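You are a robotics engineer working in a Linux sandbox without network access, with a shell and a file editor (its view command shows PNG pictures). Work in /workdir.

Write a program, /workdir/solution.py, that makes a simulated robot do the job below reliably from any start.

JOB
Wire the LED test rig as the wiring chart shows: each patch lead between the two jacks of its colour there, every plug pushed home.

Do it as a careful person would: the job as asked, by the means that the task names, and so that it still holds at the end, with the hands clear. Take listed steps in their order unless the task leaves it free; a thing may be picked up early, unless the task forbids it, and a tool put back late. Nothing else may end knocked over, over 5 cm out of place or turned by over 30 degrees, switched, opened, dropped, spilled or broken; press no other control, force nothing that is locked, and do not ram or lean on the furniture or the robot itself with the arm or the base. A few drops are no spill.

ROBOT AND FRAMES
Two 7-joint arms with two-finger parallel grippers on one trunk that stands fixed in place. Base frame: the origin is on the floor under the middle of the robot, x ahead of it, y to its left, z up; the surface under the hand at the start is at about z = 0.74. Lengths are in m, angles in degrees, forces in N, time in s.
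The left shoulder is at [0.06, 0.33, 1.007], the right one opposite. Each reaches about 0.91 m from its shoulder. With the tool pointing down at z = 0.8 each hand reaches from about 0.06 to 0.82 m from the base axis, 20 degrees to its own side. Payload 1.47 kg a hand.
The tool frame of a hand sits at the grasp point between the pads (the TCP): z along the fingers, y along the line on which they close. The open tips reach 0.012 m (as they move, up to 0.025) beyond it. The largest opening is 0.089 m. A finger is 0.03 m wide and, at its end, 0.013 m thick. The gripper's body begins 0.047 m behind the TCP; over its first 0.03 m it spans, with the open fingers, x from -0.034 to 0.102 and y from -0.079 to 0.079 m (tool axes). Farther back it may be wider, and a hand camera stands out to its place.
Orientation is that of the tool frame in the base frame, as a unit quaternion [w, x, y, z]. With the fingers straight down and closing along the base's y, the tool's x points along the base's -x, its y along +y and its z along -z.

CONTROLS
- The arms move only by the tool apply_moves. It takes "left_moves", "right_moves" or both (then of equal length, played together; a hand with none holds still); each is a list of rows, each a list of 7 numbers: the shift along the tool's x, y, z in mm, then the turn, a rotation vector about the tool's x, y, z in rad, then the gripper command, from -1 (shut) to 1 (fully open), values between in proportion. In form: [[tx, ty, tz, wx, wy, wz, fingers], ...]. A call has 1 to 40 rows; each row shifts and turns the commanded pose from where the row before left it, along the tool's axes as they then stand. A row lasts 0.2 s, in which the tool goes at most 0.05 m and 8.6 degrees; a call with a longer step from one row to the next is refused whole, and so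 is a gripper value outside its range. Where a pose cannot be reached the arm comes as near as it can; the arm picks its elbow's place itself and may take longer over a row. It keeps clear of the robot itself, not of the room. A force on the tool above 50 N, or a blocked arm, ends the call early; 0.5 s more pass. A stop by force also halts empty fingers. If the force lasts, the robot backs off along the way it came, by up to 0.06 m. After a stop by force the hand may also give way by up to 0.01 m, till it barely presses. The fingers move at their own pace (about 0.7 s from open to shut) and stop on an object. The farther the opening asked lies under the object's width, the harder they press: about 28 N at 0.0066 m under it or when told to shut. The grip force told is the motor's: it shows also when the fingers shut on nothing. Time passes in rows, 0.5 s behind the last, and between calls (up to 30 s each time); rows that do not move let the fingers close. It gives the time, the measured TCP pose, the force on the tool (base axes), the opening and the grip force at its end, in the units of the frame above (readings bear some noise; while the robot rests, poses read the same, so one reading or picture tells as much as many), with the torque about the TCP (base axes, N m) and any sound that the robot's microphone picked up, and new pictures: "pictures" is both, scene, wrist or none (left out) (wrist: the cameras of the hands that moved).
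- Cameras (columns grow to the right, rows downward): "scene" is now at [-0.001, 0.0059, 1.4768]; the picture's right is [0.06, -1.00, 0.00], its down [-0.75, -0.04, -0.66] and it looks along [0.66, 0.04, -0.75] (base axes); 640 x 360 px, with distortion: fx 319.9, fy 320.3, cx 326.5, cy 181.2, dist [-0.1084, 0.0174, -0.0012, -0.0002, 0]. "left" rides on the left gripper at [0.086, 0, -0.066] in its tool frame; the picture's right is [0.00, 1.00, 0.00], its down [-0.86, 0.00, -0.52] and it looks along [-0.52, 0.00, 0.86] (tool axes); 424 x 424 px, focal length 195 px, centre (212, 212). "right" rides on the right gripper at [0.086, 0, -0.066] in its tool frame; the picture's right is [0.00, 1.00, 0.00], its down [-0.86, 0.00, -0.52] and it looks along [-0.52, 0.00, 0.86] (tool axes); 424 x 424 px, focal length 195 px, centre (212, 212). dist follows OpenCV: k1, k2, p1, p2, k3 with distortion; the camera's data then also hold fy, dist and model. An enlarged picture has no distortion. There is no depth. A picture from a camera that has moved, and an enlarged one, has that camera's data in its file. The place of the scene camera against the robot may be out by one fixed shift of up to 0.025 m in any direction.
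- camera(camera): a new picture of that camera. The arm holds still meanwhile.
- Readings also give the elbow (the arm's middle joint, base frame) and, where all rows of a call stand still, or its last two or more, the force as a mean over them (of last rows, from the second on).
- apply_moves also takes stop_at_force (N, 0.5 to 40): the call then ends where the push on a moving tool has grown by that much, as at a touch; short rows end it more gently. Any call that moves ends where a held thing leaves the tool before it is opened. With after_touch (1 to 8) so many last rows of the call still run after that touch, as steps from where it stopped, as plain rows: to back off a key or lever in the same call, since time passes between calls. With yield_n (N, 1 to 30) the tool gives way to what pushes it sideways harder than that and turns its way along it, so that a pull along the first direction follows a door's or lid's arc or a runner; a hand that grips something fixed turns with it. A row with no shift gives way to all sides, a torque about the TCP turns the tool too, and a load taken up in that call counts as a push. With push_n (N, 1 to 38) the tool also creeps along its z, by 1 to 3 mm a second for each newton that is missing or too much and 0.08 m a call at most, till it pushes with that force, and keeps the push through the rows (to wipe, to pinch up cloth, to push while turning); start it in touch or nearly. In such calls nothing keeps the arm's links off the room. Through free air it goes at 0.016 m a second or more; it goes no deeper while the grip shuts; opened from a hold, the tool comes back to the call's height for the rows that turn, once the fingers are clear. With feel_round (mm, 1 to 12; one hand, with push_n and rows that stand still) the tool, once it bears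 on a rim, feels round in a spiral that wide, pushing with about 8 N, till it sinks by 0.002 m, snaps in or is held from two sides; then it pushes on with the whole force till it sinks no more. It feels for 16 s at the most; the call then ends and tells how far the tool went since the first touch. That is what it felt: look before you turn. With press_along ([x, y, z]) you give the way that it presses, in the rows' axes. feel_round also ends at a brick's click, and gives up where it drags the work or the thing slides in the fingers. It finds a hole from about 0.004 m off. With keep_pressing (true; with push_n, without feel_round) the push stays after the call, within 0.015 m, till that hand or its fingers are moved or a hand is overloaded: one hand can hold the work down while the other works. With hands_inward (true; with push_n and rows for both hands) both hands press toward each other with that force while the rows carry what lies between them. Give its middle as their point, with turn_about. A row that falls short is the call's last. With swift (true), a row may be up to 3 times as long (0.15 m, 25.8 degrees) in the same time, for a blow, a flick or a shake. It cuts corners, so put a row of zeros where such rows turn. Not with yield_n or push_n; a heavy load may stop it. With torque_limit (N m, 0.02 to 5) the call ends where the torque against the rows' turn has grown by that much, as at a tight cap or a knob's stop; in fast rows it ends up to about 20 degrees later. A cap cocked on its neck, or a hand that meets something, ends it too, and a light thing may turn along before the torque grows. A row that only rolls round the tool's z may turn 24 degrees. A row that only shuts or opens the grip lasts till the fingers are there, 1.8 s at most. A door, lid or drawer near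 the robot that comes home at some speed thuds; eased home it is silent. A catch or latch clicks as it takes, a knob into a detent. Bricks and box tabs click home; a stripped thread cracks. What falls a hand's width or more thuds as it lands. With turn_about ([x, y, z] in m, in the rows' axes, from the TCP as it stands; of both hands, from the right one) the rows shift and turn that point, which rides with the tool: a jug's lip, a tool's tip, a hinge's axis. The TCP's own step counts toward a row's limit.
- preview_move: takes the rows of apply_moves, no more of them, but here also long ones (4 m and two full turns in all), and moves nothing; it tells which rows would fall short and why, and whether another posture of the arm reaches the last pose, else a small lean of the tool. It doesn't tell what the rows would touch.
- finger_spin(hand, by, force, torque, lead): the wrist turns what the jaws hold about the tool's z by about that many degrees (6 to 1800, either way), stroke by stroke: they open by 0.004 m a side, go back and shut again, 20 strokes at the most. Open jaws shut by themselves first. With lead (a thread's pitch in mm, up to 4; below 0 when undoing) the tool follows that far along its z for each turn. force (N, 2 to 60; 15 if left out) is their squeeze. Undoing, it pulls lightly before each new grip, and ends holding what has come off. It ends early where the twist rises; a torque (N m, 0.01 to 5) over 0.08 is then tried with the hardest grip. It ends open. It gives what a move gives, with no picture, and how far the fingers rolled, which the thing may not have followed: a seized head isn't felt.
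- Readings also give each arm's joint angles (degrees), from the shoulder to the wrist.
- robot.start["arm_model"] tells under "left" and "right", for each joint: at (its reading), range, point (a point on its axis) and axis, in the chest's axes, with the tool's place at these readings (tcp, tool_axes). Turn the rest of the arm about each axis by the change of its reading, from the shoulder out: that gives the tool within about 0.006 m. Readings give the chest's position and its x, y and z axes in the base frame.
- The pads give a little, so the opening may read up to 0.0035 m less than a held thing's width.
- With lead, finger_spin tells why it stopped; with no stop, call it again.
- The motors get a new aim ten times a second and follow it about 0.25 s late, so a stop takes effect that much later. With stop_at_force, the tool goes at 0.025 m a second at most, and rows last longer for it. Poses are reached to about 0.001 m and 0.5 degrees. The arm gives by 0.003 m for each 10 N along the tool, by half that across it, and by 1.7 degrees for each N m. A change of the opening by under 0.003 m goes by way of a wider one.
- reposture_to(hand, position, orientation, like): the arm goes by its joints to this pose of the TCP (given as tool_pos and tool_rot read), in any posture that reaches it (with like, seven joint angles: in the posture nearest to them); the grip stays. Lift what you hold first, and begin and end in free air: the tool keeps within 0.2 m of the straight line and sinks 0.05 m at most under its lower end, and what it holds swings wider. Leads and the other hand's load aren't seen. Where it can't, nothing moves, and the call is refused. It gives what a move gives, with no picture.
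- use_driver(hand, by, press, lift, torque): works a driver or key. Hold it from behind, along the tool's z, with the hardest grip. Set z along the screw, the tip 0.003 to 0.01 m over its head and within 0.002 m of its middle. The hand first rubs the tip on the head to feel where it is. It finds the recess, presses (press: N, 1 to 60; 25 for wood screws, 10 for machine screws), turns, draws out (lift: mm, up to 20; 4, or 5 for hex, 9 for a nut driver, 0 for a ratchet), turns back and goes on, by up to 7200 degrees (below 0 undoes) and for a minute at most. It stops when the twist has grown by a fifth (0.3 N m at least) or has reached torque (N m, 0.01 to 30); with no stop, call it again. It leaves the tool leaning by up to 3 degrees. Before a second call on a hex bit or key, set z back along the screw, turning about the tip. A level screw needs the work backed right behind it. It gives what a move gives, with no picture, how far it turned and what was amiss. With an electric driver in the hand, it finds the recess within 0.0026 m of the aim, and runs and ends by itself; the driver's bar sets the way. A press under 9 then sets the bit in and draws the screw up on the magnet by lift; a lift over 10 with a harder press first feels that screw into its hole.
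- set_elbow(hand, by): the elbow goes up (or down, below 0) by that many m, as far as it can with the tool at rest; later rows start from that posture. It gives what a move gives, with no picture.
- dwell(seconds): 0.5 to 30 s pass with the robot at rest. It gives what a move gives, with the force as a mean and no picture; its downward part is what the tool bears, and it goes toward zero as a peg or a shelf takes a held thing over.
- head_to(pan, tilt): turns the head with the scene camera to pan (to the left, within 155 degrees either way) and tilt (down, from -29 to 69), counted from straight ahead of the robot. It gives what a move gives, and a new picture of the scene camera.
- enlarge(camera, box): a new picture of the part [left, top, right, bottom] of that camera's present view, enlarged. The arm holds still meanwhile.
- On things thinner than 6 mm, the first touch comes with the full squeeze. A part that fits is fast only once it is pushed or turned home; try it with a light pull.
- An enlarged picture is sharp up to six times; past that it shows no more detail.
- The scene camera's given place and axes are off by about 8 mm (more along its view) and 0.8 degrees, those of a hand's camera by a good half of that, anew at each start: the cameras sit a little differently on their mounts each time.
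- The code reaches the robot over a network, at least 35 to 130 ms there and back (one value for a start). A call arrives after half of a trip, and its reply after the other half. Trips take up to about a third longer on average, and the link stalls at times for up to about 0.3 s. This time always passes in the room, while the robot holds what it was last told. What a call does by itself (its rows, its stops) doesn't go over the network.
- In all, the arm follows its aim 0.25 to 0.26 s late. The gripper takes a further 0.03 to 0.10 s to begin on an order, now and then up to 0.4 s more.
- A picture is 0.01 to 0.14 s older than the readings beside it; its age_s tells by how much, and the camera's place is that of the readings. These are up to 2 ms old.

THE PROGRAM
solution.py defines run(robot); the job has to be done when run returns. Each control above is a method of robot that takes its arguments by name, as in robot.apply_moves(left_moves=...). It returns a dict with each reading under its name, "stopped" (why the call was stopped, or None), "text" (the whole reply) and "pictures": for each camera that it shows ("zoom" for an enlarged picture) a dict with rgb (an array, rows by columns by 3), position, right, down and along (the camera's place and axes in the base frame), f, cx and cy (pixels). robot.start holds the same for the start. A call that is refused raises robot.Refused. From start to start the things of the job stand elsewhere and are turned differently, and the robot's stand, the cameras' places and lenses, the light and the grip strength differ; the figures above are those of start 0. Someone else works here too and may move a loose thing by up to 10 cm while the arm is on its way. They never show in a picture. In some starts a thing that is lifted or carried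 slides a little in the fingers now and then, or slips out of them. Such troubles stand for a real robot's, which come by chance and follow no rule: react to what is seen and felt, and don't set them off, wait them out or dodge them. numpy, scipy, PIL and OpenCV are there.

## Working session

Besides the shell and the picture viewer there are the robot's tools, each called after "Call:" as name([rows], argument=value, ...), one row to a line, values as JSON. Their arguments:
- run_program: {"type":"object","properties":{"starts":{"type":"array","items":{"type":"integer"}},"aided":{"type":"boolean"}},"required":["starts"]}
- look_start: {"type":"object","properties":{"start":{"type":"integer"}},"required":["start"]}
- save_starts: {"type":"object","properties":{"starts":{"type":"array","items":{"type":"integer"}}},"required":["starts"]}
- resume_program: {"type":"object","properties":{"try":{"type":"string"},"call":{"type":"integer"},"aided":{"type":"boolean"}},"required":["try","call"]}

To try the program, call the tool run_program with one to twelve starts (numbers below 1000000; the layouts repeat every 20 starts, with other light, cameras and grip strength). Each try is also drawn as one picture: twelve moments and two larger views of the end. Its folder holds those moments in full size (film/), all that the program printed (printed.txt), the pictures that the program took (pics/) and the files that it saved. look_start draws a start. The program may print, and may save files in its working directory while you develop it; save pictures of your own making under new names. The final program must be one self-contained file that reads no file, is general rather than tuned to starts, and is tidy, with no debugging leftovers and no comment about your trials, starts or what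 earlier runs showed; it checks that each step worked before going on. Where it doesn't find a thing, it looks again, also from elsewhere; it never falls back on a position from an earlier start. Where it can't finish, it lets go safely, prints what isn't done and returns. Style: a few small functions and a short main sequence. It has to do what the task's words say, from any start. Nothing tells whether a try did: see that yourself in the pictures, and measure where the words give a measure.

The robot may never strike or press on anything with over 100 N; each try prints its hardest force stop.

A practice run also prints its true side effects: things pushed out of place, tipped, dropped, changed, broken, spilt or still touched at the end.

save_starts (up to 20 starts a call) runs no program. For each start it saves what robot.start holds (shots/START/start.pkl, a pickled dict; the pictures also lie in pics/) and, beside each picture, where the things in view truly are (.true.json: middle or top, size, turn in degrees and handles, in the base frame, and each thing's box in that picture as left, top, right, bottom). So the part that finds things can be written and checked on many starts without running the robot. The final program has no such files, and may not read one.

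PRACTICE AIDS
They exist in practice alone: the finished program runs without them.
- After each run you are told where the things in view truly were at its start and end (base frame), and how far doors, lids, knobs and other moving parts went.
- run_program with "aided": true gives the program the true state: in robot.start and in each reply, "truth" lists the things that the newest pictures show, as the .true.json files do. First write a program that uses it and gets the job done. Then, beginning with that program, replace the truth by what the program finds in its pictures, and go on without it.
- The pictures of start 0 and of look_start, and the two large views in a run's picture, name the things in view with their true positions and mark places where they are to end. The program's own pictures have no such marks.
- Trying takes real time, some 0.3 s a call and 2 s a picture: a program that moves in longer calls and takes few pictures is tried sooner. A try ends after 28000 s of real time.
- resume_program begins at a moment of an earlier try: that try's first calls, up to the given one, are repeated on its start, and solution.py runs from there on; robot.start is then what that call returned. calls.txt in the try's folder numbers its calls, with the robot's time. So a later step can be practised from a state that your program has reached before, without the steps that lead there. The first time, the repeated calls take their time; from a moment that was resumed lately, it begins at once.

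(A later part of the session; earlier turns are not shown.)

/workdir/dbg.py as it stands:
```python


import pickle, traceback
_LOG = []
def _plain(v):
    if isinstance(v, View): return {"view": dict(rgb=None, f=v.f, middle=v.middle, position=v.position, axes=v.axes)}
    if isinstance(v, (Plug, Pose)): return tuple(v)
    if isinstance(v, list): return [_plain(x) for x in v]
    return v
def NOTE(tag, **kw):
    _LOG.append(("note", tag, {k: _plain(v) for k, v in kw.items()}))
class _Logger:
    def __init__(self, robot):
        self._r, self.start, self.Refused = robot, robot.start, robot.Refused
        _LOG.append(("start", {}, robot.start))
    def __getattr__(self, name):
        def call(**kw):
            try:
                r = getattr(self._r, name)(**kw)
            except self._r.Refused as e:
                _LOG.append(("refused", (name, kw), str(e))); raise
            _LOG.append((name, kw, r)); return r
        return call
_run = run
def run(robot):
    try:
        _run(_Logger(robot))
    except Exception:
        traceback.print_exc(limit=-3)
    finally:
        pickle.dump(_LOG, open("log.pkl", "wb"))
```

```bash
cd /workdir && ls && cat build.sh && wc -l p1_vision.py p2_robot.py p3_job.py && cat p1_vision.py
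```

```text
ana.py
build.sh
camoff.py
cases.pkl
dbg.py
exp.py
fit_test.py
geo.py
home_test.py
inhand.py
kin.py
lib.py
main.py
mont.py
p1_vision.py
p2_old.py
p2_robot.py
p2_v2.py
p3_job.py
pics
rep.py
runs
scan_test.py
sheet.py
shots
solution.py
start0
t1.py
vis.py
viz
#!/bin/bash
cd /workdir
if [ "$1" = dbg ]; then cat p1_vision.py p2_robot.py p3_job.py dbg.py $2 > solution.py; else cat p1_vision.py p2_robot.py p3_job.py | grep -v '^ *NOTE(' > solution.py; fi
python3 -c "import ast;ast.parse(open('solution.py').read())"
  344 p1_vision.py
  274 p2_robot.py
  283 p3_job.py
  901 total
"""Wire the LED test rig as its wiring chart shows.

The head camera reads the chart and finds the jacks; each hand camera is then calibrated on
those jacks. A plug is taken from the bench with the hand leaning toward its pin, stood
upright by pitching the hand, pushed into its jack from the front and tried with a light pull.
Lengths are in metres and angles in degrees.
"""
import itertools
from collections import namedtuple

import cv2
import numpy as np
from scipy.optimize import least_squares, linear_sum_assignment
from scipy.spatial.transform import Rotation

UP = np.array([0.0, 0.0, 1.0])
BENCH_Z = 0.74

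# The rig: four boxes in a row, each with a red jack on the left and a black one on the right.
BOX_PITCH, BOX_HEIGHT, JACK_GAP = 0.116, 0.047, 0.048
JACK_ALONG = np.array([(1.5 - box) * BOX_PITCH + side * JACK_GAP / 2 for box in range(4) for side in (1, -1)])

# A plug: a rounded square body with the pin at one end and a boot for the cable at the other.
BODY_HALF, BODY_ROUND = np.array([0.015, 0.0064, 0.0064]), 0.002
PIN_LENGTH, CABLE_LENGTH = 0.018, 0.32

# For each colour: its hue, how far the hue may stray, and the least saturation.
COLOURS = {"red": (-3, 14, 0.36), "yellow": (52, 16, 0.33), "green": (140, 30, 0.27), "blue": (226, 11, 0.42)}

# A plug's pose: the middle of its body, and axes with x toward the pin and z toward the hand.
Plug = namedtuple("Plug", "centre axes")


def unit(vector):
    return vector / np.linalg.norm(vector)


def turn(order, *angles):
    return Rotation.from_euler(order, angles if len(angles) > 1 else angles[0], degrees=True).as_matrix()


def heading(vector):
    return float(np.degrees(np.arctan2(vector[1], vector[0])))


# ---------------------------------------------------------------- pictures

class View:
    """A picture with its camera's pose, corrected by a shift and a turn in the camera's own axes."""

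    def __init__(self, picture, fix=np.zeros(6)):
        self.rgb, self.f = picture.get("rgb"), float(picture["f"])
        self.middle = np.array([picture["cx"], picture["cy"]]) - 0.5
        axes = np.column_stack([picture["right"], picture["down"], picture["along"]])
        self.told = np.array(picture["position"], float), Rotation.from_matrix(axes).as_matrix()
        self.correct(fix)

    def correct(self, fix):
        position, axes = self.told
        self.position = position + axes @ fix[:3]
        self.axes = axes @ Rotation.from_rotvec(fix[3:]).as_matrix()
        return self

    def project(self, points):
        local = (np.asarray(points) - self.position) @ self.axes
        return local[..., :2] / np.maximum(local[..., 2:], 1e-3) * self.f + self.middle

    def pixels_per_metre(self, points):
        return self.f / np.maximum((np.asarray(points) - self.position) @ self.axes[:, 2], 1e-3)

    def on_level(self, pixel, z):
        ray = self.axes @ np.append((np.asarray(pixel) - self.middle) / self.f, 1.0)
        return self.position + ray * (z - self.position[2]) / min(ray[2], -1e-3)

    def shows(self, point, margin=8):
        pixel = self.project(point)
        return bool(np.all(pixel > margin) and np.all(pixel < np.array(self.rgb.shape[1::-1]) - margin))

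    def sample(self, points):
        pixels = self.project(points).astype(np.float32)
        return cv2.remap(self.rgb, pixels[..., 0], pixels[..., 1], cv2.INTER_CUBIC)


def colour_mask(rgb, colour):
    hue, spread, least = COLOURS[colour]
    hsv = cv2.cvtColor(cv2.GaussianBlur(rgb.astype(np.float32) / 255, (0, 0), 0.6), cv2.COLOR_RGB2HSV)
    near = np.abs((hsv[..., 0] - hue + 180) % 360 - 180) < spread
    return (near & (hsv[..., 1] > least) & (hsv[..., 2] > 0.12)).astype(np.uint8)


def disc(diameter):
    size = max(1, int(diameter) | 1)
    return cv2.getStructuringElement(cv2.MORPH_ELLIPSE, (size, size))


def blobs(mask):
    """The middle, area, width and height of each patch of a mask."""
    _, _, stats, middles = cv2.connectedComponentsWithStats(mask)
    return [(middle, s[4], s[2], s[3]) for middle, s in zip(middles[1:], stats[1:])]


def level_grid(centre, half, step):
    offsets = np.arange(-half, half + step / 2, step)
    x, y = np.meshgrid(offsets, offsets, indexing="ij")
    return centre + np.stack([x, y, np.zeros_like(x)], -1)


# ---------------------------------------------------------------- the rig and its chart

def find_ring(view, guess, reach):
    """The middle of the concentric rings near a guessed jack, and how ring-like it is (0 to 1)."""
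    step, radius = 0.0005, 19
    points = level_grid(guess, reach + 0.012, step)
    flat = np.sqrt(cv2.GaussianBlur(view.sample(points).astype(np.float32), (0, 0), 1.2))
    along_x, along_y = np.gradient(flat, axis=(0, 1))
    edges = ((along_x + 1j * along_y) ** 2).sum(-1)
    edges /= np.sqrt(np.abs(edges)) + 1e-6
    span = np.arange(-radius, radius + 1)
    spokes = span[:, None] + 1j * span[None, :]
    window = (np.abs(spokes) > 3) & (np.abs(spokes) < radius)
    radial = window * np.exp(2j * np.angle(spokes))

    def gather(field, kernel):
        return cv2.filter2D(field.astype(np.float32), -1, kernel.astype(np.float32))

    score = gather(edges.real, radial.real) + gather(edges.imag, radial.imag)
    score /= gather(np.abs(edges), window) + 0.02 * window.sum()
    inner = score[24:-24, 24:-24]
    i, j = np.add(np.unravel_index(inner.argmax(), inner.shape), 24)
    peaks = [0.5 * (a - c) / min(a - 2 * b + c, -1e-9) for a, b, c in (score[i - 1:i + 2, j], score[i, j - 1:j + 2])]
    return points[i, j] + step * np.append(np.clip(peaks, -0.5, 0.5), 0), float(score[i, j])


def sight_jacks(view, jacks, reach):
    """The pixel of each jack that is clearly seen near its expected place, by the jack's number."""
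    rings = {k: find_ring(view, jack, reach) for k, jack in enumerate(jacks) if view.shows(jack, 15)}
    return {k: view.project(ring) for k, (ring, score) in rings.items() if score > 0.66}


def find_jack_row(view):
    """The eight jacks from left to right, found by their four evenly spaced red rings; or None."""
    spots = []
    for middle, area, _, _ in blobs(colour_mask(view.rgb, "red")):
        spot = view.on_level(middle, BENCH_Z + BOX_HEIGHT)
        if 2e-5 < area / view.pixels_per_metre(spot) ** 2 < 3e-4:
            spots.append(spot)
    for left, right in itertools.permutations(spots, 2):
        row = (left - right) / (3 * BOX_PITCH)
        if abs(np.linalg.norm(row) - 1) < 0.06 and row[1] > 0.6:
            jacks = left + np.outer(JACK_ALONG - JACK_ALONG[0], row)
            if all(min(np.linalg.norm(spot - jack) for spot in spots) < 0.006 for jack in jacks[2:6:2]):
                return jacks
    return None


def calibrate(sightings, jacks, jacks_known=False):
    """A camera's correction and the jacks' places that best explain its (view, pixels) sightings."""
    def place(x):
        return jacks if jacks_known else jacks + x[6:9] + np.outer(JACK_ALONG, x[9:12])

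    def errors(x):
        misses = [(view.correct(x[:6]).project(place(x)[list(seen)]) - list(seen.values())).ravel()
                  for view, seen in sightings]
        return np.concatenate(misses + [8 * x])

    fit = least_squares(errors, np.zeros(12), loss="soft_l1", f_scale=0.3, x_scale=1e-3)
    fit = least_squares(errors, fit.x, loss="cauchy", f_scale=0.2, x_scale=1e-3)
    return fit.x[:6], place(fit.x), float(np.percentile(np.abs(fit.fun[:-12]), 75))


def chart_dots(rgb):
    """The chart's row of eight terminal dots from left to right, each as (pixel, colour); or None."""
    for size in (7, 5, 9, 11, 13):
        dots = []
        for colour in COLOURS:
            solid = cv2.morphologyEx(colour_mask(rgb, colour), cv2.MORPH_OPEN, disc(size))
            dots += [(middle, colour) for middle, area, width, height in blobs(solid)
                     if max(width, height) < min(3.2 * size, 1.5 * min(width, height)) and area > 0.6 * width * height]
        for (first, _), (last, _) in itertools.combinations(dots, 2):
            length, (dx, dy) = np.linalg.norm(last - first), unit(last - first + 1e-9)
            row = sorted((dot for dot in dots if abs((dot[0] - first) @ (-dy, dx)) < 0.01 * length), key=lambda d: d[0][0])
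            if sorted(colour for _, colour in row) == sorted(2 * list(COLOURS)):
                gaps = np.diff([pixel[0] for pixel, _ in row])
                if gaps.max() < 1.7 * gaps.min():
                    return row
    return None


def paint_between(rgb, pixels):
    """The colour halfway between each pair of pixels, relative to the brightest of them."""
    middles = np.reshape(pixels, (4, 2, 2)).mean(1)
    paints = np.array([np.median(cv2.getRectSubPix(rgb, (5, 5), tuple(map(float, m))), axis=(0, 1)) for m in middles])
    return paints / paints.max()


def read_wiring(chart, rig, jacks):
    """For each colour its two jacks' numbers, or None. Panels and boxes are paired by their paint."""
    dots = chart_dots(chart.rgb)
    if dots is None:
        return None
    panels = paint_between(chart.rgb, [pixel for pixel, _ in dots])
    boxes = paint_between(rig.rgb, rig.project(jacks))
    box_of = linear_sum_assignment(np.linalg.norm(panels[:, None] - boxes[None], axis=2))[1]
    return {colour: [int(2 * box_of[n // 2] + n % 2) for n, dot in enumerate(dots) if dot[1] == colour]
            for colour in COLOURS}


# ---------------------------------------------------------------- plugs in pictures

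CORNERS = np.array(list(itertools.product((-1, 1), repeat=3))) * (BODY_HALF - BODY_ROUND)
EDGES = np.array([(a, a + bit) for a in range(8) for bit in (1, 2, 4) if not a & bit])
BOOT = np.array([[-BODY_HALF[0], 0, 0], [-BODY_HALF[0] - 0.01, 0, 0]])
BOOT_RADII = np.array([0.004, 0.002])
FAN = np.array([(np.cos(a), np.sin(a)) for a in np.linspace(0, np.pi, 8, endpoint=False)])


def outside_hull(view, balls, radii, edges, pixels):
    """How many pixels each pixel lies outside the outline of the hull round some balls."""
    middles = view.project(balls)
    sides = (middles[edges[:, 1]] - middles[edges[:, 0]])[:, ::-1] * (1, -1) + 1e-9
    normals = np.vstack([sides / np.linalg.norm(sides, axis=1, keepdims=True), FAN])
    normals = np.vstack([normals, -normals])
    extent = (middles @ normals.T + (radii * view.pixels_per_metre(balls))[:, None]).max(0)
    return (pixels @ normals.T - extent).max(1)


def outside_body(view, plug, pixels):
    """How far each pixel lies outside a plug's body, in metres at the plug."""
    distance = outside_hull(view, plug.centre + CORNERS @ plug.axes.T, BODY_ROUND, EDGES, pixels)
    return distance / view.pixels_per_metre(plug.centre)


def outside_boot(view, plug, pixels):
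    """How far each pixel lies outside the boot and the start of the cable, in metres at the plug."""
    distance = outside_hull(view, plug.centre + BOOT @ plug.axes.T, BOOT_RADII, np.array([(0, 1)]), pixels)
    return distance / view.pixels_per_metre(plug.centre)


def plug_mask(view, colour, near):
    """The mask of a colour, with gleams on a plug near the given point filled in."""
    return cv2.morphologyEx(colour_mask(view.rgb, colour), cv2.MORPH_CLOSE, disc(0.002 * view.pixels_per_metre(near)))


def outline(view, mask, plug, within):
    """Points on the edge of a mask near the outline of a plug's body, leaving out the boot and cable."""
    contours = cv2.findContours(mask, cv2.RETR_LIST, cv2.CHAIN_APPROX_NONE)[0]
    points = np.vstack([np.zeros((0, 2))] + [c[:, 0] for c in contours if len(c) > 12])
    points = points[np.all((points > 0) & (points < np.array(mask.shape[::-1]) - 1), axis=1)]
    points = points[(np.abs(outside_body(view, plug, points)) < within) & (outside_boot(view, plug, points) > 0.001)]
    return points[::1 + len(points) // 250]


def fit_plug(shots, guess, leeway):
    """The plug whose outline best matches the (view, mask) shots.

    leeway: how far it may shift along (m) and turn about (degrees) each axis of the guess."""
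    scale = np.concatenate([leeway[:3], np.radians(leeway[3:])])

    def moved(x):
        change = x * scale
        return Plug(guess.centre + guess.axes @ change[:3], guess.axes @ Rotation.from_rotvec(change[3:]).as_matrix())

    def errors(x, outlines, tolerance):
        misses = [(outside_body(view, moved(x), points) + 0.5 / view.pixels_per_metre(guess.centre)) / tolerance
                  for (view, _), points in zip(shots, outlines)]
        return np.concatenate([np.sign(m) * np.sqrt(np.log1p(m ** 2) * 40 / max(len(m), 40)) for m in misses] + [x])

    x = np.zeros(6)
    for tolerance in (0.002, 0.001, 0.0004):
        outlines = [outline(view, mask, moved(x), 4 * tolerance) for view, mask in shots]
        x = least_squares(errors, x, args=(outlines, tolerance), max_nfev=12, ftol=1e-3).x
    return moved(x)


def match(view, mask, plug):
    """How well a mask fills the plug's outline and leaves its surroundings empty (1 at best)."""
    reach = 0.03 * view.pixels_per_metre(plug.centre)
    span = np.linspace(-reach, reach, 60)
    pixels = np.rint(view.project(plug.centre) + np.stack(np.meshgrid(span, span), -1).reshape(-1, 2)).astype(int)
    pixels = pixels[np.all((pixels >= 0) & (pixels < mask.shape[::-1]), axis=1)]
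    distance = np.minimum(outside_body(view, plug, pixels), outside_boot(view, plug, pixels))
    coloured = mask[pixels[:, 1], pixels[:, 0]]
    inside, around = coloured[distance < -0.0005], coloured[(distance > 0.001) & (distance < 0.004)]
    return float(inside.mean() - around.mean()) if len(inside) > 20 and len(around) > 20 else 0.0


def clutter(view, mask, plug):
    """The share of a ring round a plug that has its colour; a cable alone covers a twentieth."""
    ring = plug.centre + 0.03 * np.array([turn("z", yaw)[:, 0] for yaw in range(0, 360, 5)])
    pixels = view.project(ring[None]).astype(np.float32)
    return float(cv2.remap(mask, pixels[..., 0], pixels[..., 1], cv2.INTER_NEAREST).mean())


def plugs_in(view, colour, resting_place):
    """The lying plugs of a colour in a view, as (score, plug); resting_place tells where one could be."""
    middle = view.on_level(np.array(view.rgb.shape[1::-1]) / 2, BENCH_Z)
    mask, found = plug_mask(view, colour, middle), []
    for pixel, area, _, _ in blobs(cv2.morphologyEx(mask, cv2.MORPH_OPEN, disc(0.007 * view.pixels_per_metre(middle)))):
        centre = resting_place(view, pixel)
        if centre is None or not 1.2e-4 < area / view.pixels_per_metre(centre) ** 2 < 9e-4:
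            continue
        guess = max((Plug(centre, turn("z", yaw)) for yaw in range(0, 360, 15)), key=lambda p: match(view, mask, p))
        fits = [fit_plug([(view, mask)], Plug(centre, guess.axes @ turn("z", flip)), (0.01, 0.01, 0.0003, 1, 1, 30))
                for flip in (0, 180)]
        plug = max(fits, key=lambda p: match(view, mask, p))
        found.append((match(view, mask, plug) - 2 * max(0.0, clutter(view, mask, plug) - 0.06), plug))
    return sorted((item for item in found if item[0] > 0.5), key=lambda item: -item[0])


def held_ends(view, colour, plug):
    """The picture rows where a plug between the fingers begins and ends, or None.

    The far end lies in shade, so it is found as the first sharp edge past the well-lit part."""
    column, mm = view.project(plug.centre)[0], view.pixels_per_metre(plug.centre) / 1000

    def band(picture, left, right):
        return picture[:, int(column + left * mm):int(column + right * mm) + 1]

    mask = plug_mask(view, colour, plug.centre)
    shoulders = np.minimum(band(mask, -5.3, -4.3).mean(1), band(mask, 4.3, 5.3).mean(1)) > 0.5
    runs = np.flatnonzero(np.diff(np.pad(shoulders, 1))).reshape(-1, 2)
    top, lit = max(runs, key=np.ptp, default=(0, 0))
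    if lit - top < 3 * mm:
        return None
    lit = top + np.argmax(np.append(band(mask, -3.5, 3.5)[top:].mean(1), 0) < 0.3)
    shades = cv2.GaussianBlur(np.log(band(view.rgb, -3.5, 3.5) + 10.0), (0, 0), 0.2 * mm)
    first = max(0, int(lit - 1.5 * mm))
    steps = np.linalg.norm(np.median(np.gradient(shades, axis=0), axis=1), axis=1)[first:int(lit + 9 * mm)]
    rise = np.argmax(steps > 0.5 * steps.max())
    return np.array([top - 0.5, first + rise + np.argmax(steps[rise:rise + int(mm)])])


def fit_held(view, ends, guess):
    """A held plug, slid and turned between the fingers so that it begins and ends in the given rows."""
    def moved(x):
        return Plug(guess.centre + guess.axes @ (0.001 * x[0], 0, 0.003 * x[1]), guess.axes @ turn("y", 3 * x[2]))

    def errors(x):
        corners = moved(x).centre + CORNERS @ moved(x).axes.T
        rows, scale = view.project(corners)[:, 1], view.pixels_per_metre(corners)
        misses = np.array([(rows - BODY_ROUND * scale).min(), (rows + BODY_ROUND * scale).max()]) - ends
        return np.append(misses / (0.0002 * scale.mean()), x)

    return moved(least_squares(errors, np.zeros(3)).x)
```

```bash
cd /workdir && cat p2_robot.py
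```

```text
# ---------------------------------------------------------------- the robot

LEAN, STEEPEST = 25.0, 71.0
FULL_OPENING, PLUG_OPENING = 0.089, 0.022
PARK_JOINTS = [0, -25, 0, 135, 0, 70, -100]
ROUNDS = 30

# Offsets of a pin's tip from its jack (back, left, up): where it waits, and where it feels for the hole.
BEFORE_JACK = (-0.07, 0.0, 0.02)
DABS = 0.0018 * np.array([(0, 0), (1, 0), (-1, 0), (0, 1), (0, -1), (2, 0), (-2, 0)])

# The hand in the tool's axes, in slices of (z, least x, greatest x, half width) from the fingertips to the wrist.
FINGER_END, FINGER_HALF = 0.025, 0.015
HAND_SLICES = ((0.025, -0.015, 0.015, 0.018), (0.018, -0.015, 0.015, 0.025), (-0.02, -0.015, 0.015, 0.047),
               (-0.042, -0.015, 0.015, 0.088), (-0.05, -0.035, 0.075, 0.02), (-0.065, 0.075, 0.102, 0.015),
               (-0.15, -0.05, 0.05, 0.05), (-0.25, -0.05, 0.05, 0.05))
HAND_OUTLINE = np.array([(x, y, z) for z, least, most, half in HAND_SLICES
                         for x in np.linspace(least, most, 7) for y in np.linspace(-half, half, 13)])

# A hand's pose: at yaw 0 and pitch 0 the fingers point down with the camera ahead; pitch raises them forward.
Pose = namedtuple("Pose", "position yaw pitch")


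class Setback(Exception):
    """A step did not work out."""


def attitude(yaw, pitch):
    return turn("ZY", yaw, -pitch) @ np.diag([1.0, -1.0, -1.0])


def raised(pose, height):
    return pose._replace(position=pose.position + height * UP)


class Rig:
    """The row of jacks and which of them are filled, with axes toward the back, the left and up."""

    def __init__(self, jacks):
        self.jacks, self.centre, self.filled = jacks, jacks.mean(0), set()
        self.yaw = heading(jacks[0] - jacks[-1]) - 90
        self.axes = turn("z", self.yaw)

    def local(self, points):
        return (points - self.centre) @ self.axes

    def point(self, offsets):
        return self.centre + np.asarray(offsets) @ self.axes.T

    def region(self, back, left, up):
        return self.point(list(itertools.product(back, left, up)))

    def standing(self, number, lift=0.0):
        """A plug as it stands in a jack."""
        return Plug(self.jacks[number] + (BODY_HALF[0] + 0.0005 + lift) * UP, self.axes @ turn("y", 90))

    def resting_place(self, view, pixel):
        """Where a loose plug seen at this pixel would lie, on a box or on the bench; or None."""
        for plug in map(self.standing, self.filled):
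            if np.linalg.norm(view.project(plug.centre) - pixel) < 0.008 * view.pixels_per_metre(plug.centre):
                return None
        on_box = view.on_level(pixel, self.centre[2] + BODY_HALF[2])
        back, left, _ = self.local(on_box)
        if -0.02 < back < 0.08 and abs(left) < 2 * BOX_PITCH:
            return on_box
        on_bench = view.on_level(pixel, self.centre[2] - BOX_HEIGHT + BODY_HALF[2])
        back, left, _ = self.local(on_bench)
        return on_bench if -0.3 < back < 0.15 and abs(left) < 0.38 else None

    def intrusion(self, pose):
        """How deep a hand in this pose would reach into the chart, the trays, a plugged plug or the boxes."""
        back, left, up = self.local(pose.position + HAND_OUTLINE @ attitude(pose.yaw, pose.pitch).T).T
        to_plug = np.min([np.hypot(back, left - JACK_ALONG[n]) for n in self.filled] + [np.ones_like(up)], axis=0)
        zones = [back > 0.16, left > 0.285, to_plug < 0.012, (abs(back - 0.03) < 0.051) & (abs(left) < 0.226)]
        return float(np.max(np.select(zones, [0.25, 0.03, 0.045, 0.0], -BOX_HEIGHT) - up))


def zoom(robot, camera, whole, points):
    """An enlarged picture of the given points; whole is the camera's present view."""
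    pixels = whole.project(points)
    size = np.array(robot.start["pictures"][camera]["rgb"].shape[1::-1])
    low, high = np.clip(pixels.min(0), 0, size - 40), np.clip(pixels.max(0), 0, size)
    box = [int(v) for v in (*low, *np.maximum(high, low + 40))]
    return robot.enlarge(camera=camera, box=box)["pictures"]["zoom"]


class Head:
    def __init__(self, robot):
        self.robot, self.fix, self.whole = robot, np.zeros(6), None

    def face(self, pan, tilt):
        self.whole = View(self.robot.head_to(pan=pan, tilt=tilt)["pictures"]["scene"], self.fix)

    def look(self, points):
        return View(zoom(self.robot, "scene", self.whole.correct(self.fix), points), self.fix)


class Hand:
    def __init__(self, robot, name):
        self.robot, self.name, self.side = robot, name, 1 if name == "left" else -1
        self.reply, self.opening, self.fix = robot.start, PLUG_OPENING, np.zeros(6)
        self.lens = View(robot.start["pictures"][name])
        self.mount = self.axes.T @ (self.lens.position - self.position), self.axes.T @ self.lens.axes

    @property
    def position(self):
        return np.array(self.reply[self.name + "_tool_pos"])

    @property
    def axes(self):
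        w, x, y, z = self.reply[self.name + "_tool_rot"]
        return Rotation.from_quat([x, y, z, w]).as_matrix()

    @property
    def pose(self):
        yaw = self.wrap(heading(self.axes[:, 1]) + 90)
        forward, _, up = turn("z", -yaw) @ self.axes[:, 2]
        return Pose(self.position, yaw, float(np.degrees(np.arctan2(forward, -up))))

    @property
    def holding(self):
        return self.opening == 0 and 0.010 < self.reply[self.name + "_gripper_width"] < 0.015

    def wrap(self, yaw):
        """The yaw counted the way round that this wrist can turn."""
        least = -180 - 30 * self.side
        return (yaw - least) % 360 + least

    def rows(self, goals, step, swing=7.5):
        """The rows that lead from the measured pose through the goals."""
        rows, start, position, axes = [], self.pose, self.position, self.axes
        for goal in goals:
            sweep = np.hypot(goal.yaw - start.yaw, goal.pitch - start.pitch)
            count = int(max(np.linalg.norm(goal.position - start.position) / step, sweep / swing)) + 1
            for share in np.arange(1, count + 1) / count:
                there = Pose(*(a + share * (b - a) for a, b in zip(start, goal)))
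                spin = Rotation.from_matrix(axes.T @ attitude(there.yaw, there.pitch)).as_rotvec()
                spin *= min(1.0, np.radians(swing + 1) / (np.linalg.norm(spin) + 1e-9))
                rows.append([*(1000 * axes.T @ (there.position - position)), *spin])
                position, axes = there.position, axes @ Rotation.from_rotvec(spin).as_matrix()
            start = goal
        return rows

    def moves(self, rows):
        fingers = 2 * self.opening / FULL_OPENING - 1
        return {self.name + "_moves": [[float(v) for v in row] + [fingers] for row in rows]}

    def reaches(self, *goals):
        return "fall short" not in self.robot.preview_move(**self.moves(self.rows(goals, 0.3, 25)))["text"]

    def play(self, rows, **options):
        """Run the rows; tell whether they ran to their end."""
        for first in range(0, len(rows), 40):
            self.reply = self.robot.apply_moves(**self.moves(rows[first:first + 40]), **options)
            if self.reply["stopped"]:
                return False
        return True

    def glide(self, *goals, step=0.035, **options):
        return self.play(self.rows(goals, step) + [[0] * 6] * 2, **options)

    def go(self, *goals, within=0.01, step=0.035):
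        """Move through the goals and make sure of having arrived."""
        goal = goals[-1]
        for _ in range(4):
            if not self.glide(*goals, step=step):
                raise Setback(f"the {self.name} hand was stopped on its way")
            miss = goal.position - self.position
            if np.linalg.norm(miss) < within:
                return
            goals = [goal._replace(position=self.position + 0.75 * miss)]
        if np.linalg.norm(miss) > max(within, 0.003):
            raise Setback(f"the {self.name} hand did not get where it was sent")

    def grip(self, opening):
        self.opening = opening
        self.play([[0] * 6] * 3)

    def park(self):
        """Go up and aside, out of the head camera's view, into a known posture."""
        home, here = Pose(np.array([0.38, 0.42 * self.side, 1.02]), -90.0 * self.side, 0.0), self.pose
        if np.linalg.norm(here.position - home.position) < 0.01:
            return
        if here.position[2] < 0.96:
            above = raised(here, 0.96 - here.position[2])
            self.glide(above, above._replace(position=(above.position + home.position) / 2))
        x, y, z, w = Rotation.from_matrix(attitude(home.yaw, home.pitch)).as_quat()
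        try:
            self.reply = self.robot.reposture_to(hand=self.name, position=home.position.tolist(),
                                                 orientation=[w, x, y, z], like=PARK_JOINTS)
        except self.robot.Refused:
            self.glide(home)

    def let_go(self):
        if self.opening != PLUG_OPENING:
            self.grip(PLUG_OPENING)
        if self.position[2] < 0.9:
            self.glide(self.pose._replace(position=self.position - 0.09 * self.axes[:, 2]), step=0.02)
        self.park()

    def aimed_at(self, target, distance, yaw, pitch):
        """The pose in which the hand's camera looks straight at a target from a distance."""
        offset, axes = self.mount
        return Pose(target - attitude(yaw, pitch) @ (offset + distance * axes[:, 2]), yaw, pitch)

    def look(self, centre=None, reach=0.04):
        """The hand camera's whole view, or an enlarged one round a point, placed by the tool's reading."""
        offset, axes = self.mount
        self.lens.told = self.position + self.axes @ offset, self.axes @ axes
        self.lens.correct(self.fix)
        if centre is None:
            picture = self.robot.camera(camera=self.name)["pictures"][self.name]
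        else:
            corners = centre + reach * np.array([[-1, -1, 0], [1, 1, 0]]) @ self.lens.axes.T
            picture = zoom(self.robot, self.name, self.lens, corners)
        return View(dict(picture, position=self.lens.told[0]), self.fix)


def views_of(head, hands, region, pitch):
    """Views of a region for as long as more are asked for: by the head, then by each hand."""
    yield head.look(region)
    for hand, shift in itertools.product(hands, (0.1, -0.05)):
        target = region.mean(0) + (0, shift * hand.side, 0)
        hand.glide(hand.aimed_at(target, 0.36, -40 * hand.side, pitch))
        view = hand.look(target, 0.24)
        hand.park()
        yield view


def first_found(findings, what):
    for finding in findings:
        if finding is not None:
            return finding
    raise Setback(f"{what} was not found")


# ---------------------------------------------------------------- getting to know the rig

def learn_rig(hand, rough):
    """Look at the jacks from several sides; this fixes both their places and the camera's seat."""
    for distance in (0.24, 0.22, 0.26):
        views = []
        for yaw, pitch, along in ((-135, 20, 0.1), (-90, 25, 0.1), (-80, -15, 0.12), (-45, 40, 0.08), (0, 55, 0.1), (-20, 45, 0.0)):
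            target = rough.point((-0.05 if yaw < -60 else 0, along * hand.side, 0))
            hand.glide(hand.aimed_at(target, distance, rough.yaw + yaw * hand.side, pitch))
            views.append(hand.look())
        hand.park()
        jacks = next((row for row in map(find_jack_row, views[::-1]) if row is not None), rough.jacks)
        for reach in (0.02, 0.005):
            sightings = [(view, seen) for view in views if (seen := sight_jacks(view, jacks, reach))]
            fix, jacks, miss = calibrate(sightings, jacks)
        NOTE("learned", info=(hand.name, np.round(fix * 1000, 1), np.round(jacks.mean(0) * 1000, 1), round(miss, 2), [len(s[1]) for s in sightings]), fix=fix, jacks=jacks)
        if miss < 0.3 and sum(len(seen) >= 3 for _, seen in sightings) >= 5:
            hand.fix = fix
            return Rig(jacks)
    raise Setback(f"the {hand.name} hand's camera did not see the jacks well enough")


def survey(head, hands):
    """Find the rig, calibrate all cameras on it and read the chart."""
    head.face(-3, 48)
    bench = np.array(list(itertools.product((0.45, 0.85), (-0.45, 0.35), (BENCH_Z,))))
    rough = Rig(first_found(map(find_jack_row, views_of(head, hands, bench, 40)), "the rig"))
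    left = learn_rig(hands[0], rough)
    rig = Rig((left.jacks + learn_rig(hands[1], left).jacks) / 2)
    head.face(heading(rig.centre), 48)
    boxes = head.look(rough.region((-0.03, 0.09), (-0.26, 0.26), (0,)))
    seen = sight_jacks(boxes, rough.jacks, 0.012)
    if len(seen) >= 5:
        head.fix = calibrate([(boxes, seen)], rig.jacks, jacks_known=True)[0]
    charts = views_of(head, hands, rig.region((0.12, 0.26), (-0.3, 0.3), (0.02, 0.24)), 75)
    return rig, first_found((read_wiring(chart, boxes.correct(head.fix), rig.jacks) for chart in charts), "the chart")
```

```bash
cd /workdir && cat p3_job.py
```

```text
# ---------------------------------------------------------------- choosing what to do

# One plug to be plugged: the jack's number, where the lead's other end is, and the other loose plugs.
Job = namedtuple("Job", "colour plug number other_end neighbours")


class Grasp(namedtuple("Grasp", "hand flip pitch")):
    """A way of taking a lying plug: at flip 0 the hand's camera is over the cable, at 180 over the pin."""

    def pose(self, plug):
        pin = plug.axes[:, 0]
        yaw = self.hand.wrap(heading(-pin) + self.flip)
        tips = plug.centre - 0.001 * pin + (0.0015 - BODY_HALF[2] + FINGER_HALF * abs(np.sin(np.radians(self.pitch)))) * UP
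        return Pose(tips - FINGER_END * attitude(yaw, self.pitch)[:, 2], yaw, self.pitch)


def in_hand(plug, position, axes):
    """A plug's pose in the tool's axes, once the fingers have centred it."""
    centre, pin = axes.T @ (plug.centre - position) * (1, 0, 1), unit(axes.T @ plug.axes[:, 0] * (1, 0, 1))
    return Plug(centre, np.column_stack([pin, (0, 1, 0), np.cross(pin, (0, 1, 0))]))


def pin_tip(plug):
    return plug.centre + (BODY_HALF[0] + PIN_LENGTH) * plug.axes[:, 0]


def upright_pitch(held):
    return float(np.degrees(np.arctan2(-held.axes[0, 0], held.axes[2, 0])))


def at_jack(hand, rig, number, held, offset):
    """The pose in which the held plug stands upright with its pin's tip at an offset from a jack."""
    jack = rig.jacks[number]
    yaw = rig.yaw + float(np.clip(0.4 * heading(jack - (0.06, 0.33 * hand.side, 0)), -15, 15))
    pitch = min(upright_pitch(held), STEEPEST)
    return Pose(jack + rig.axes @ offset - attitude(yaw, pitch) @ pin_tip(held), yaw, pitch)


def loose_plugs(head, hands, rig, free, thorough):
    """The loose plugs of each colour that has free jacks; the hands look too if any is missing or in doubt."""
    found = {colour: [] for colour in free}
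    for count, view in enumerate(views_of(head, hands, rig.region((-0.28, 0.1), (-0.32, 0.32), (-BOX_HEIGHT,)), 31)):
        NOTE("scan", view=view, home=sorted(rig.filled))
        for colour, jacks in free.items():
            best = []
            for score, plug in sorted(found[colour] + plugs_in(view, colour, rig.resting_place), key=lambda item: -item[0]):
                if all(np.linalg.norm((plug.centre - other.centre)[:2]) > 0.025 for _, other in best):
                    best.append((score, plug))
            found[colour] = best[:len(jacks)]
        if (count >= 3 or not thorough) and all(sum(score > 0.75 for score, _ in found[c]) == len(free[c]) for c in free):
            break
    return {colour: [plug for _, plug in plugs] for colour, plugs in found.items() if plugs}


def next_job(rig, wiring, free, loose, failures):
    """The rest of a half-plugged lead, else the lead nearest the rig; leads that keep failing wait."""
    if not loose:
        raise Setback("no loose plug was found")
    colour = min(loose, key=lambda c: (failures[c] // 3, len(free[c]), -np.mean([rig.local(p.centre)[0] for p in loose[c]])))
    plugs = sorted(loose[colour], key=lambda p: -rig.local(p.centre)[1])
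    if len(plugs) == 2:
        choices = [(plugs[i], free[colour][i], plugs[1 - i].centre) for i in (0, 1)]
        plug, number, other_end = min(choices, key=lambda choice: np.linalg.norm(rig.jacks[choice[1]] - choice[2]))
    else:
        plug, number = plugs[0], min(free[colour], key=lambda n: np.linalg.norm(rig.jacks[n] - plugs[0].centre))
        other_end = rig.jacks[sum(wiring[colour]) - number]
    return Job(colour, plug, number, other_end, [p for others in loose.values() for p in others if p is not plug])


def free_spot(rig, job):
    """A plug lying in front of the rig, near its present place, clear of the others and within its cable's reach."""
    def cost(spot):
        offset = rig.local(spot) - rig.local(job.other_end)
        room = min([np.linalg.norm(spot - p.centre) for p in job.neighbours] + [0.05])
        strain = max(0.0, np.linalg.norm(offset[:2]) - 0.25) + max(0.0, 0.1 - abs(offset[1]))
        return np.linalg.norm(spot - job.plug.centre) - 5 * room + 10 * strain

    spot = min(rig.region(np.arange(-0.19, -0.095, 0.01), np.arange(-0.22, 0.225, 0.01), (BODY_HALF[2] - BOX_HEIGHT,)), key=cost)
    return Plug(spot, rig.axes @ turn("z", 90 if rig.local(spot)[1] > rig.local(job.other_end)[1] else -90))


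def plans(hands, rig, job, spot):
    """Grasps to try in turn, each with whether it serves for plugging in or only for moving the plug to the spot."""
    plug = job.plug
    hands = sorted(hands, key=lambda hand: -hand.side * (plug.axes[1, 0] + 3 * plug.centre[1]))
    for hand in hands:
        grasp = Grasp(hand, 0, -LEAN)
        pose = grasp.pose(plug)
        held = in_hand(plug, pose.position, attitude(pose.yaw, pose.pitch))
        way = [at_jack(hand, rig, job.number, held, offset) for offset in (BEFORE_JACK, -PIN_LENGTH * UP)]
        if rig.local(plug.centre)[0] < -0.04 and rig.intrusion(pose) < 0.007 and hand.reaches(pose, *way):
            yield grasp, True
            break
    grasps = [Grasp(*choice) for choice in itertools.product(hands, (0, 180), (0, -LEAN, LEAN))]
    for grasp in sorted(grasps, key=lambda g: round(max(0.0, rig.intrusion(g.pose(plug)), rig.intrusion(g.pose(spot))), 3)):
        if grasp.hand.reaches(grasp.pose(plug), grasp.pose(spot)):
            yield grasp, False


# ---------------------------------------------------------------- handling one plug

def examine(grasp, rig, colour, plug):
    """Find a lying plug exactly, by a look from above and one from the pose before the grasp."""
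    hand = grasp.hand
    for _ in range(3):
        over = hand.aimed_at(plug.centre, 0.2, grasp.pose(plug).yaw, 10)
        hand.go(raised(over, 0.09), over)
        top = hand.look(plug.centre, 0.09)
        seen = [p for _, p in plugs_in(top, colour, rig.resting_place)]
        if not seen:
            break
        plug = min(seen, key=lambda p: np.linalg.norm(p.centre - plug.centre))
        hand.go(raised(grasp.pose(plug)._replace(pitch=-LEAN), 0.06))
        shots = [(view, plug_mask(view, colour, plug.centre)) for view in (top, hand.look(plug.centre))]
        for leeway in ((0.01, 0.01, 0.01, 30, 1, 20), (0.02, 0.02, 0.03, 30, 25, 30)):
            fitted = fit_plug(shots, plug, leeway)
            NOTE("examined", colour=colour, plug=fitted, views=[s[0] for s in shots], info=[round(match(view, mask, fitted), 2) for view, mask in shots])
            if min(match(view, mask, fitted) for view, mask in shots) > (0.75 if leeway[4] == 1 else 0.55):
                return fitted
    raise Setback(f"the {colour} plug was not where it had been seen")


def close_on(hand, pose):
    """Go down to a pose as far as is free and shut the fingers; tell by how much the hand stayed above it."""
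    hand.glide(pose, step=0.004, stop_at_force=5)
    NOTE("down", err=hand.position - pose.position)
    hand.grip(0.0)
    return hand.position[2] - pose.position[2]


def pick(grasp, rig, plug):
    """Take a plug by its body; return its pose in the tool's axes, or None."""
    hand = grasp.hand
    hand.go(raised(grasp.pose(plug), 0.018), within=0.0008)
    if close_on(hand, grasp.pose(plug)) > 0.002 and hand.holding and -0.08 < rig.local(plug.centre)[0] < -0.04:
        # The hand rests on a box: draw the plug out from there and take it deeper.
        plug = plug._replace(centre=plug.centre - 0.014 * rig.axes[:, 0])
        hand.go(raised(hand.pose._replace(position=hand.position - 0.014 * rig.axes[:, 0]), 0.001), step=0.005)
        hand.grip(PLUG_OPENING)
        close_on(hand, grasp.pose(plug))
    return in_hand(plug, hand.position, hand.axes) if hand.holding else None


def put_down(hand, pose):
    above = raised(pose, max(0.05, hand.position[2] - pose.position[2]))
    hand.go(above, raised(pose, 0.025), step=0.02)
    hand.glide(pose, step=0.003, stop_at_force=3)


def check_hold(hand, colour, held):
    """Where the plug now sits between the fingers, or None if it can't be plugged in from there."""
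    guess = Plug(hand.position + hand.axes @ held.centre, hand.axes @ held.axes)
    view = hand.look(guess.centre, 0.03)
    NOTE("hold", held=held, view=view)
    ends = held_ends(view, colour, guess)
    if ends is None:
        return None
    held = in_hand(fit_held(view, ends, guess), hand.position, hand.axes)
    NOTE("refit", held=held, info=(np.round(1000 * held.centre, 1), round(upright_pitch(held), 1)))
    return held if 50 < upright_pitch(held) < STEEPEST + 4 and held.centre[2] < FINGER_END + 0.006 else None


def push_home(hand, rig, number, held):
    """Push the pin down its jack; tell whether it snapped in or bottomed at its full depth."""
    ran = hand.glide(at_jack(hand, rig, number, held, -(PIN_LENGTH + 0.013) * UP), step=0.0015, stop_at_force=16)
    depth = (rig.jacks[number] - hand.position - hand.axes @ pin_tip(held))[2]
    NOTE("entered", tip=hand.position + hand.axes @ pin_tip(held) - rig.jacks[number])
    return hand.holding and ("snap" in hand.reply["text"] or (not ran and abs(depth - PIN_LENGTH) < 0.002))


def find_hole(hand, rig, number, held):
    """Dab the pin lightly on the jack, at its middle and then round it, till it sinks in."""
    hand.go(at_jack(hand, rig, number, held, 0.015 * UP), step=0.015)
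    for back, left in DABS:
        hand.go(at_jack(hand, rig, number, held, (back, left, 0.004)), step=0.003, within=0.0005)
        hand.glide(at_jack(hand, rig, number, held, (back, left, -0.008)), step=0.0008, stop_at_force=5)
        NOTE("dab", tip=hand.position + hand.axes @ pin_tip(held) - rig.jacks[number])
        if not hand.holding or (rig.jacks[number] - hand.position - hand.axes @ pin_tip(held))[2] > 0.003:
            return hand.holding
    return False


def plug_in(hand, rig, job, held):
    """Carry the held plug to its jack and push it home; tell whether that worked."""
    hand.go(raised(hand.pose, 0.05), step=0.02)
    for _ in range(2):
        hand.go(at_jack(hand, rig, job.number, held, BEFORE_JACK), step=0.02)
        held = check_hold(hand, job.colour, held) if hand.holding else None
        if held is None:
            return False
        if find_hole(hand, rig, job.number, held) and push_home(hand, rig, job.number, held):
            return True
        hand.go(at_jack(hand, rig, job.number, held, (0, 0, BEFORE_JACK[2])), step=0.004)
    hand.go(at_jack(hand, rig, job.number, held, BEFORE_JACK), step=0.02)
    return False


def do_job(hands, rig, job):
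    """Plug one plug in, or else leave it lying where it is easier to take."""
    spot = free_spot(rig, job)
    for grasp, direct in itertools.islice(plans(hands, rig, job, spot), 3):
        NOTE("event", info=(grasp.hand.name, grasp.flip, grasp.pitch, round(rig.intrusion(grasp.pose(job.plug)), 3), np.round(rig.local(job.plug.centre), 3), np.round(rig.local(spot.centre), 3))) if not direct else None
        hand = grasp.hand
        held = pick(grasp, rig, examine(grasp, rig, job.colour, job.plug))
        if held is None:
            hand.let_go()
            continue
        if not direct:
            hand.go(raised(hand.pose, 0.05), step=0.01)
        elif plug_in(hand, rig, job, held):
            rig.filled.add(job.number)
            return
        if hand.holding:
            put_down(hand, grasp.pose(spot))
        raise Setback(f"the {job.colour} plug has to be taken anew")
    raise Setback(f"the {job.colour} plug could not be taken")


def looks_home(view, rig, colour, number):
    mask = plug_mask(view, colour, rig.jacks[number])
    score, lift = max((match(view, mask, rig.standing(number, lift)), lift) for lift in np.arange(-0.004, 0.016, 0.002))
    return score > 0.6 and lift < 0.005


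def press_again(hands, rig, number):
    """Take a plug that stands in its jack and push it home; tell whether it is there."""
    hand = hands[0 if rig.jacks[number][1] > 0 else 1]
    lying = Plug(np.zeros(3), np.eye(3))
    pose = Grasp(hand, 0, -LEAN).pose(lying)
    held = in_hand(lying, pose.position, attitude(pose.yaw, pose.pitch))
    front = at_jack(hand, rig, number, held, (BEFORE_JACK[0], 0, -0.006))
    hand.go(raised(front, 0.1), front)
    hand.glide(at_jack(hand, rig, number, held, (0, 0, -0.006)), step=0.005, stop_at_force=6)
    hand.grip(0.0)
    return hand.holding and not hand.glide(raised(hand.pose, -0.028), step=0.0015, stop_at_force=16)


# ---------------------------------------------------------------- the job

def wire(head, hands, rig, wiring):
    """Plug in one plug after the other, and keep checking those that are in."""
    failures, pressed, troubled = dict.fromkeys(wiring, 0), [], False
    for _ in range(ROUNDS):
        try:
            view = head.look(rig.region((-0.03, 0.05), (-0.24, 0.24), (0, 0.05)))
            doubts = [n for colour, pair in wiring.items() for n in rig.filled & set(pair)
                      if n not in pressed and not looks_home(view, rig, colour, n)]
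            free = {colour: sorted(set(pair) - rig.filled) for colour, pair in wiring.items() if set(pair) - rig.filled}
            if doubts:
                NOTE("event", info=("doubt", doubts))
                pressed.append(doubts[0])
                if not press_again(hands, rig, doubts[0]):
                    rig.filled.remove(pressed.pop())
            elif free:
                job = next_job(rig, wiring, free, loose_plugs(head, hands, rig, free, troubled), failures)
                NOTE("job", colour=job.colour, plug=job.plug, number=job.number, info=(job.colour, job.number))
                failures[job.colour] += 1
                do_job(hands, rig, job)
                failures[job.colour] = 0
            else:
                return
        except (Setback, head.robot.Refused) as setback:
            NOTE("setback", info=str(setback))
            print(f"Trying again: {setback}.")
        troubled = any(count % 3 == 2 for count in failures.values())
        for hand in hands:
            hand.let_go()


def run(robot):
    head, hands = Head(robot), [Hand(robot, "left"), Hand(robot, "right")]
    for hand in hands:
        hand.park()
    try:
        rig, wiring = survey(head, hands)
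    except (Setback, robot.Refused) as setback:
        print(f"Nothing is wired: {setback}.")
        return
    wire(head, hands, rig, wiring)
    undone = [colour for colour, pair in wiring.items() if set(pair) - rig.filled]
    print(f"Not fully plugged in: {', '.join(undone)}." if undone else "All four leads are plugged in.")
```

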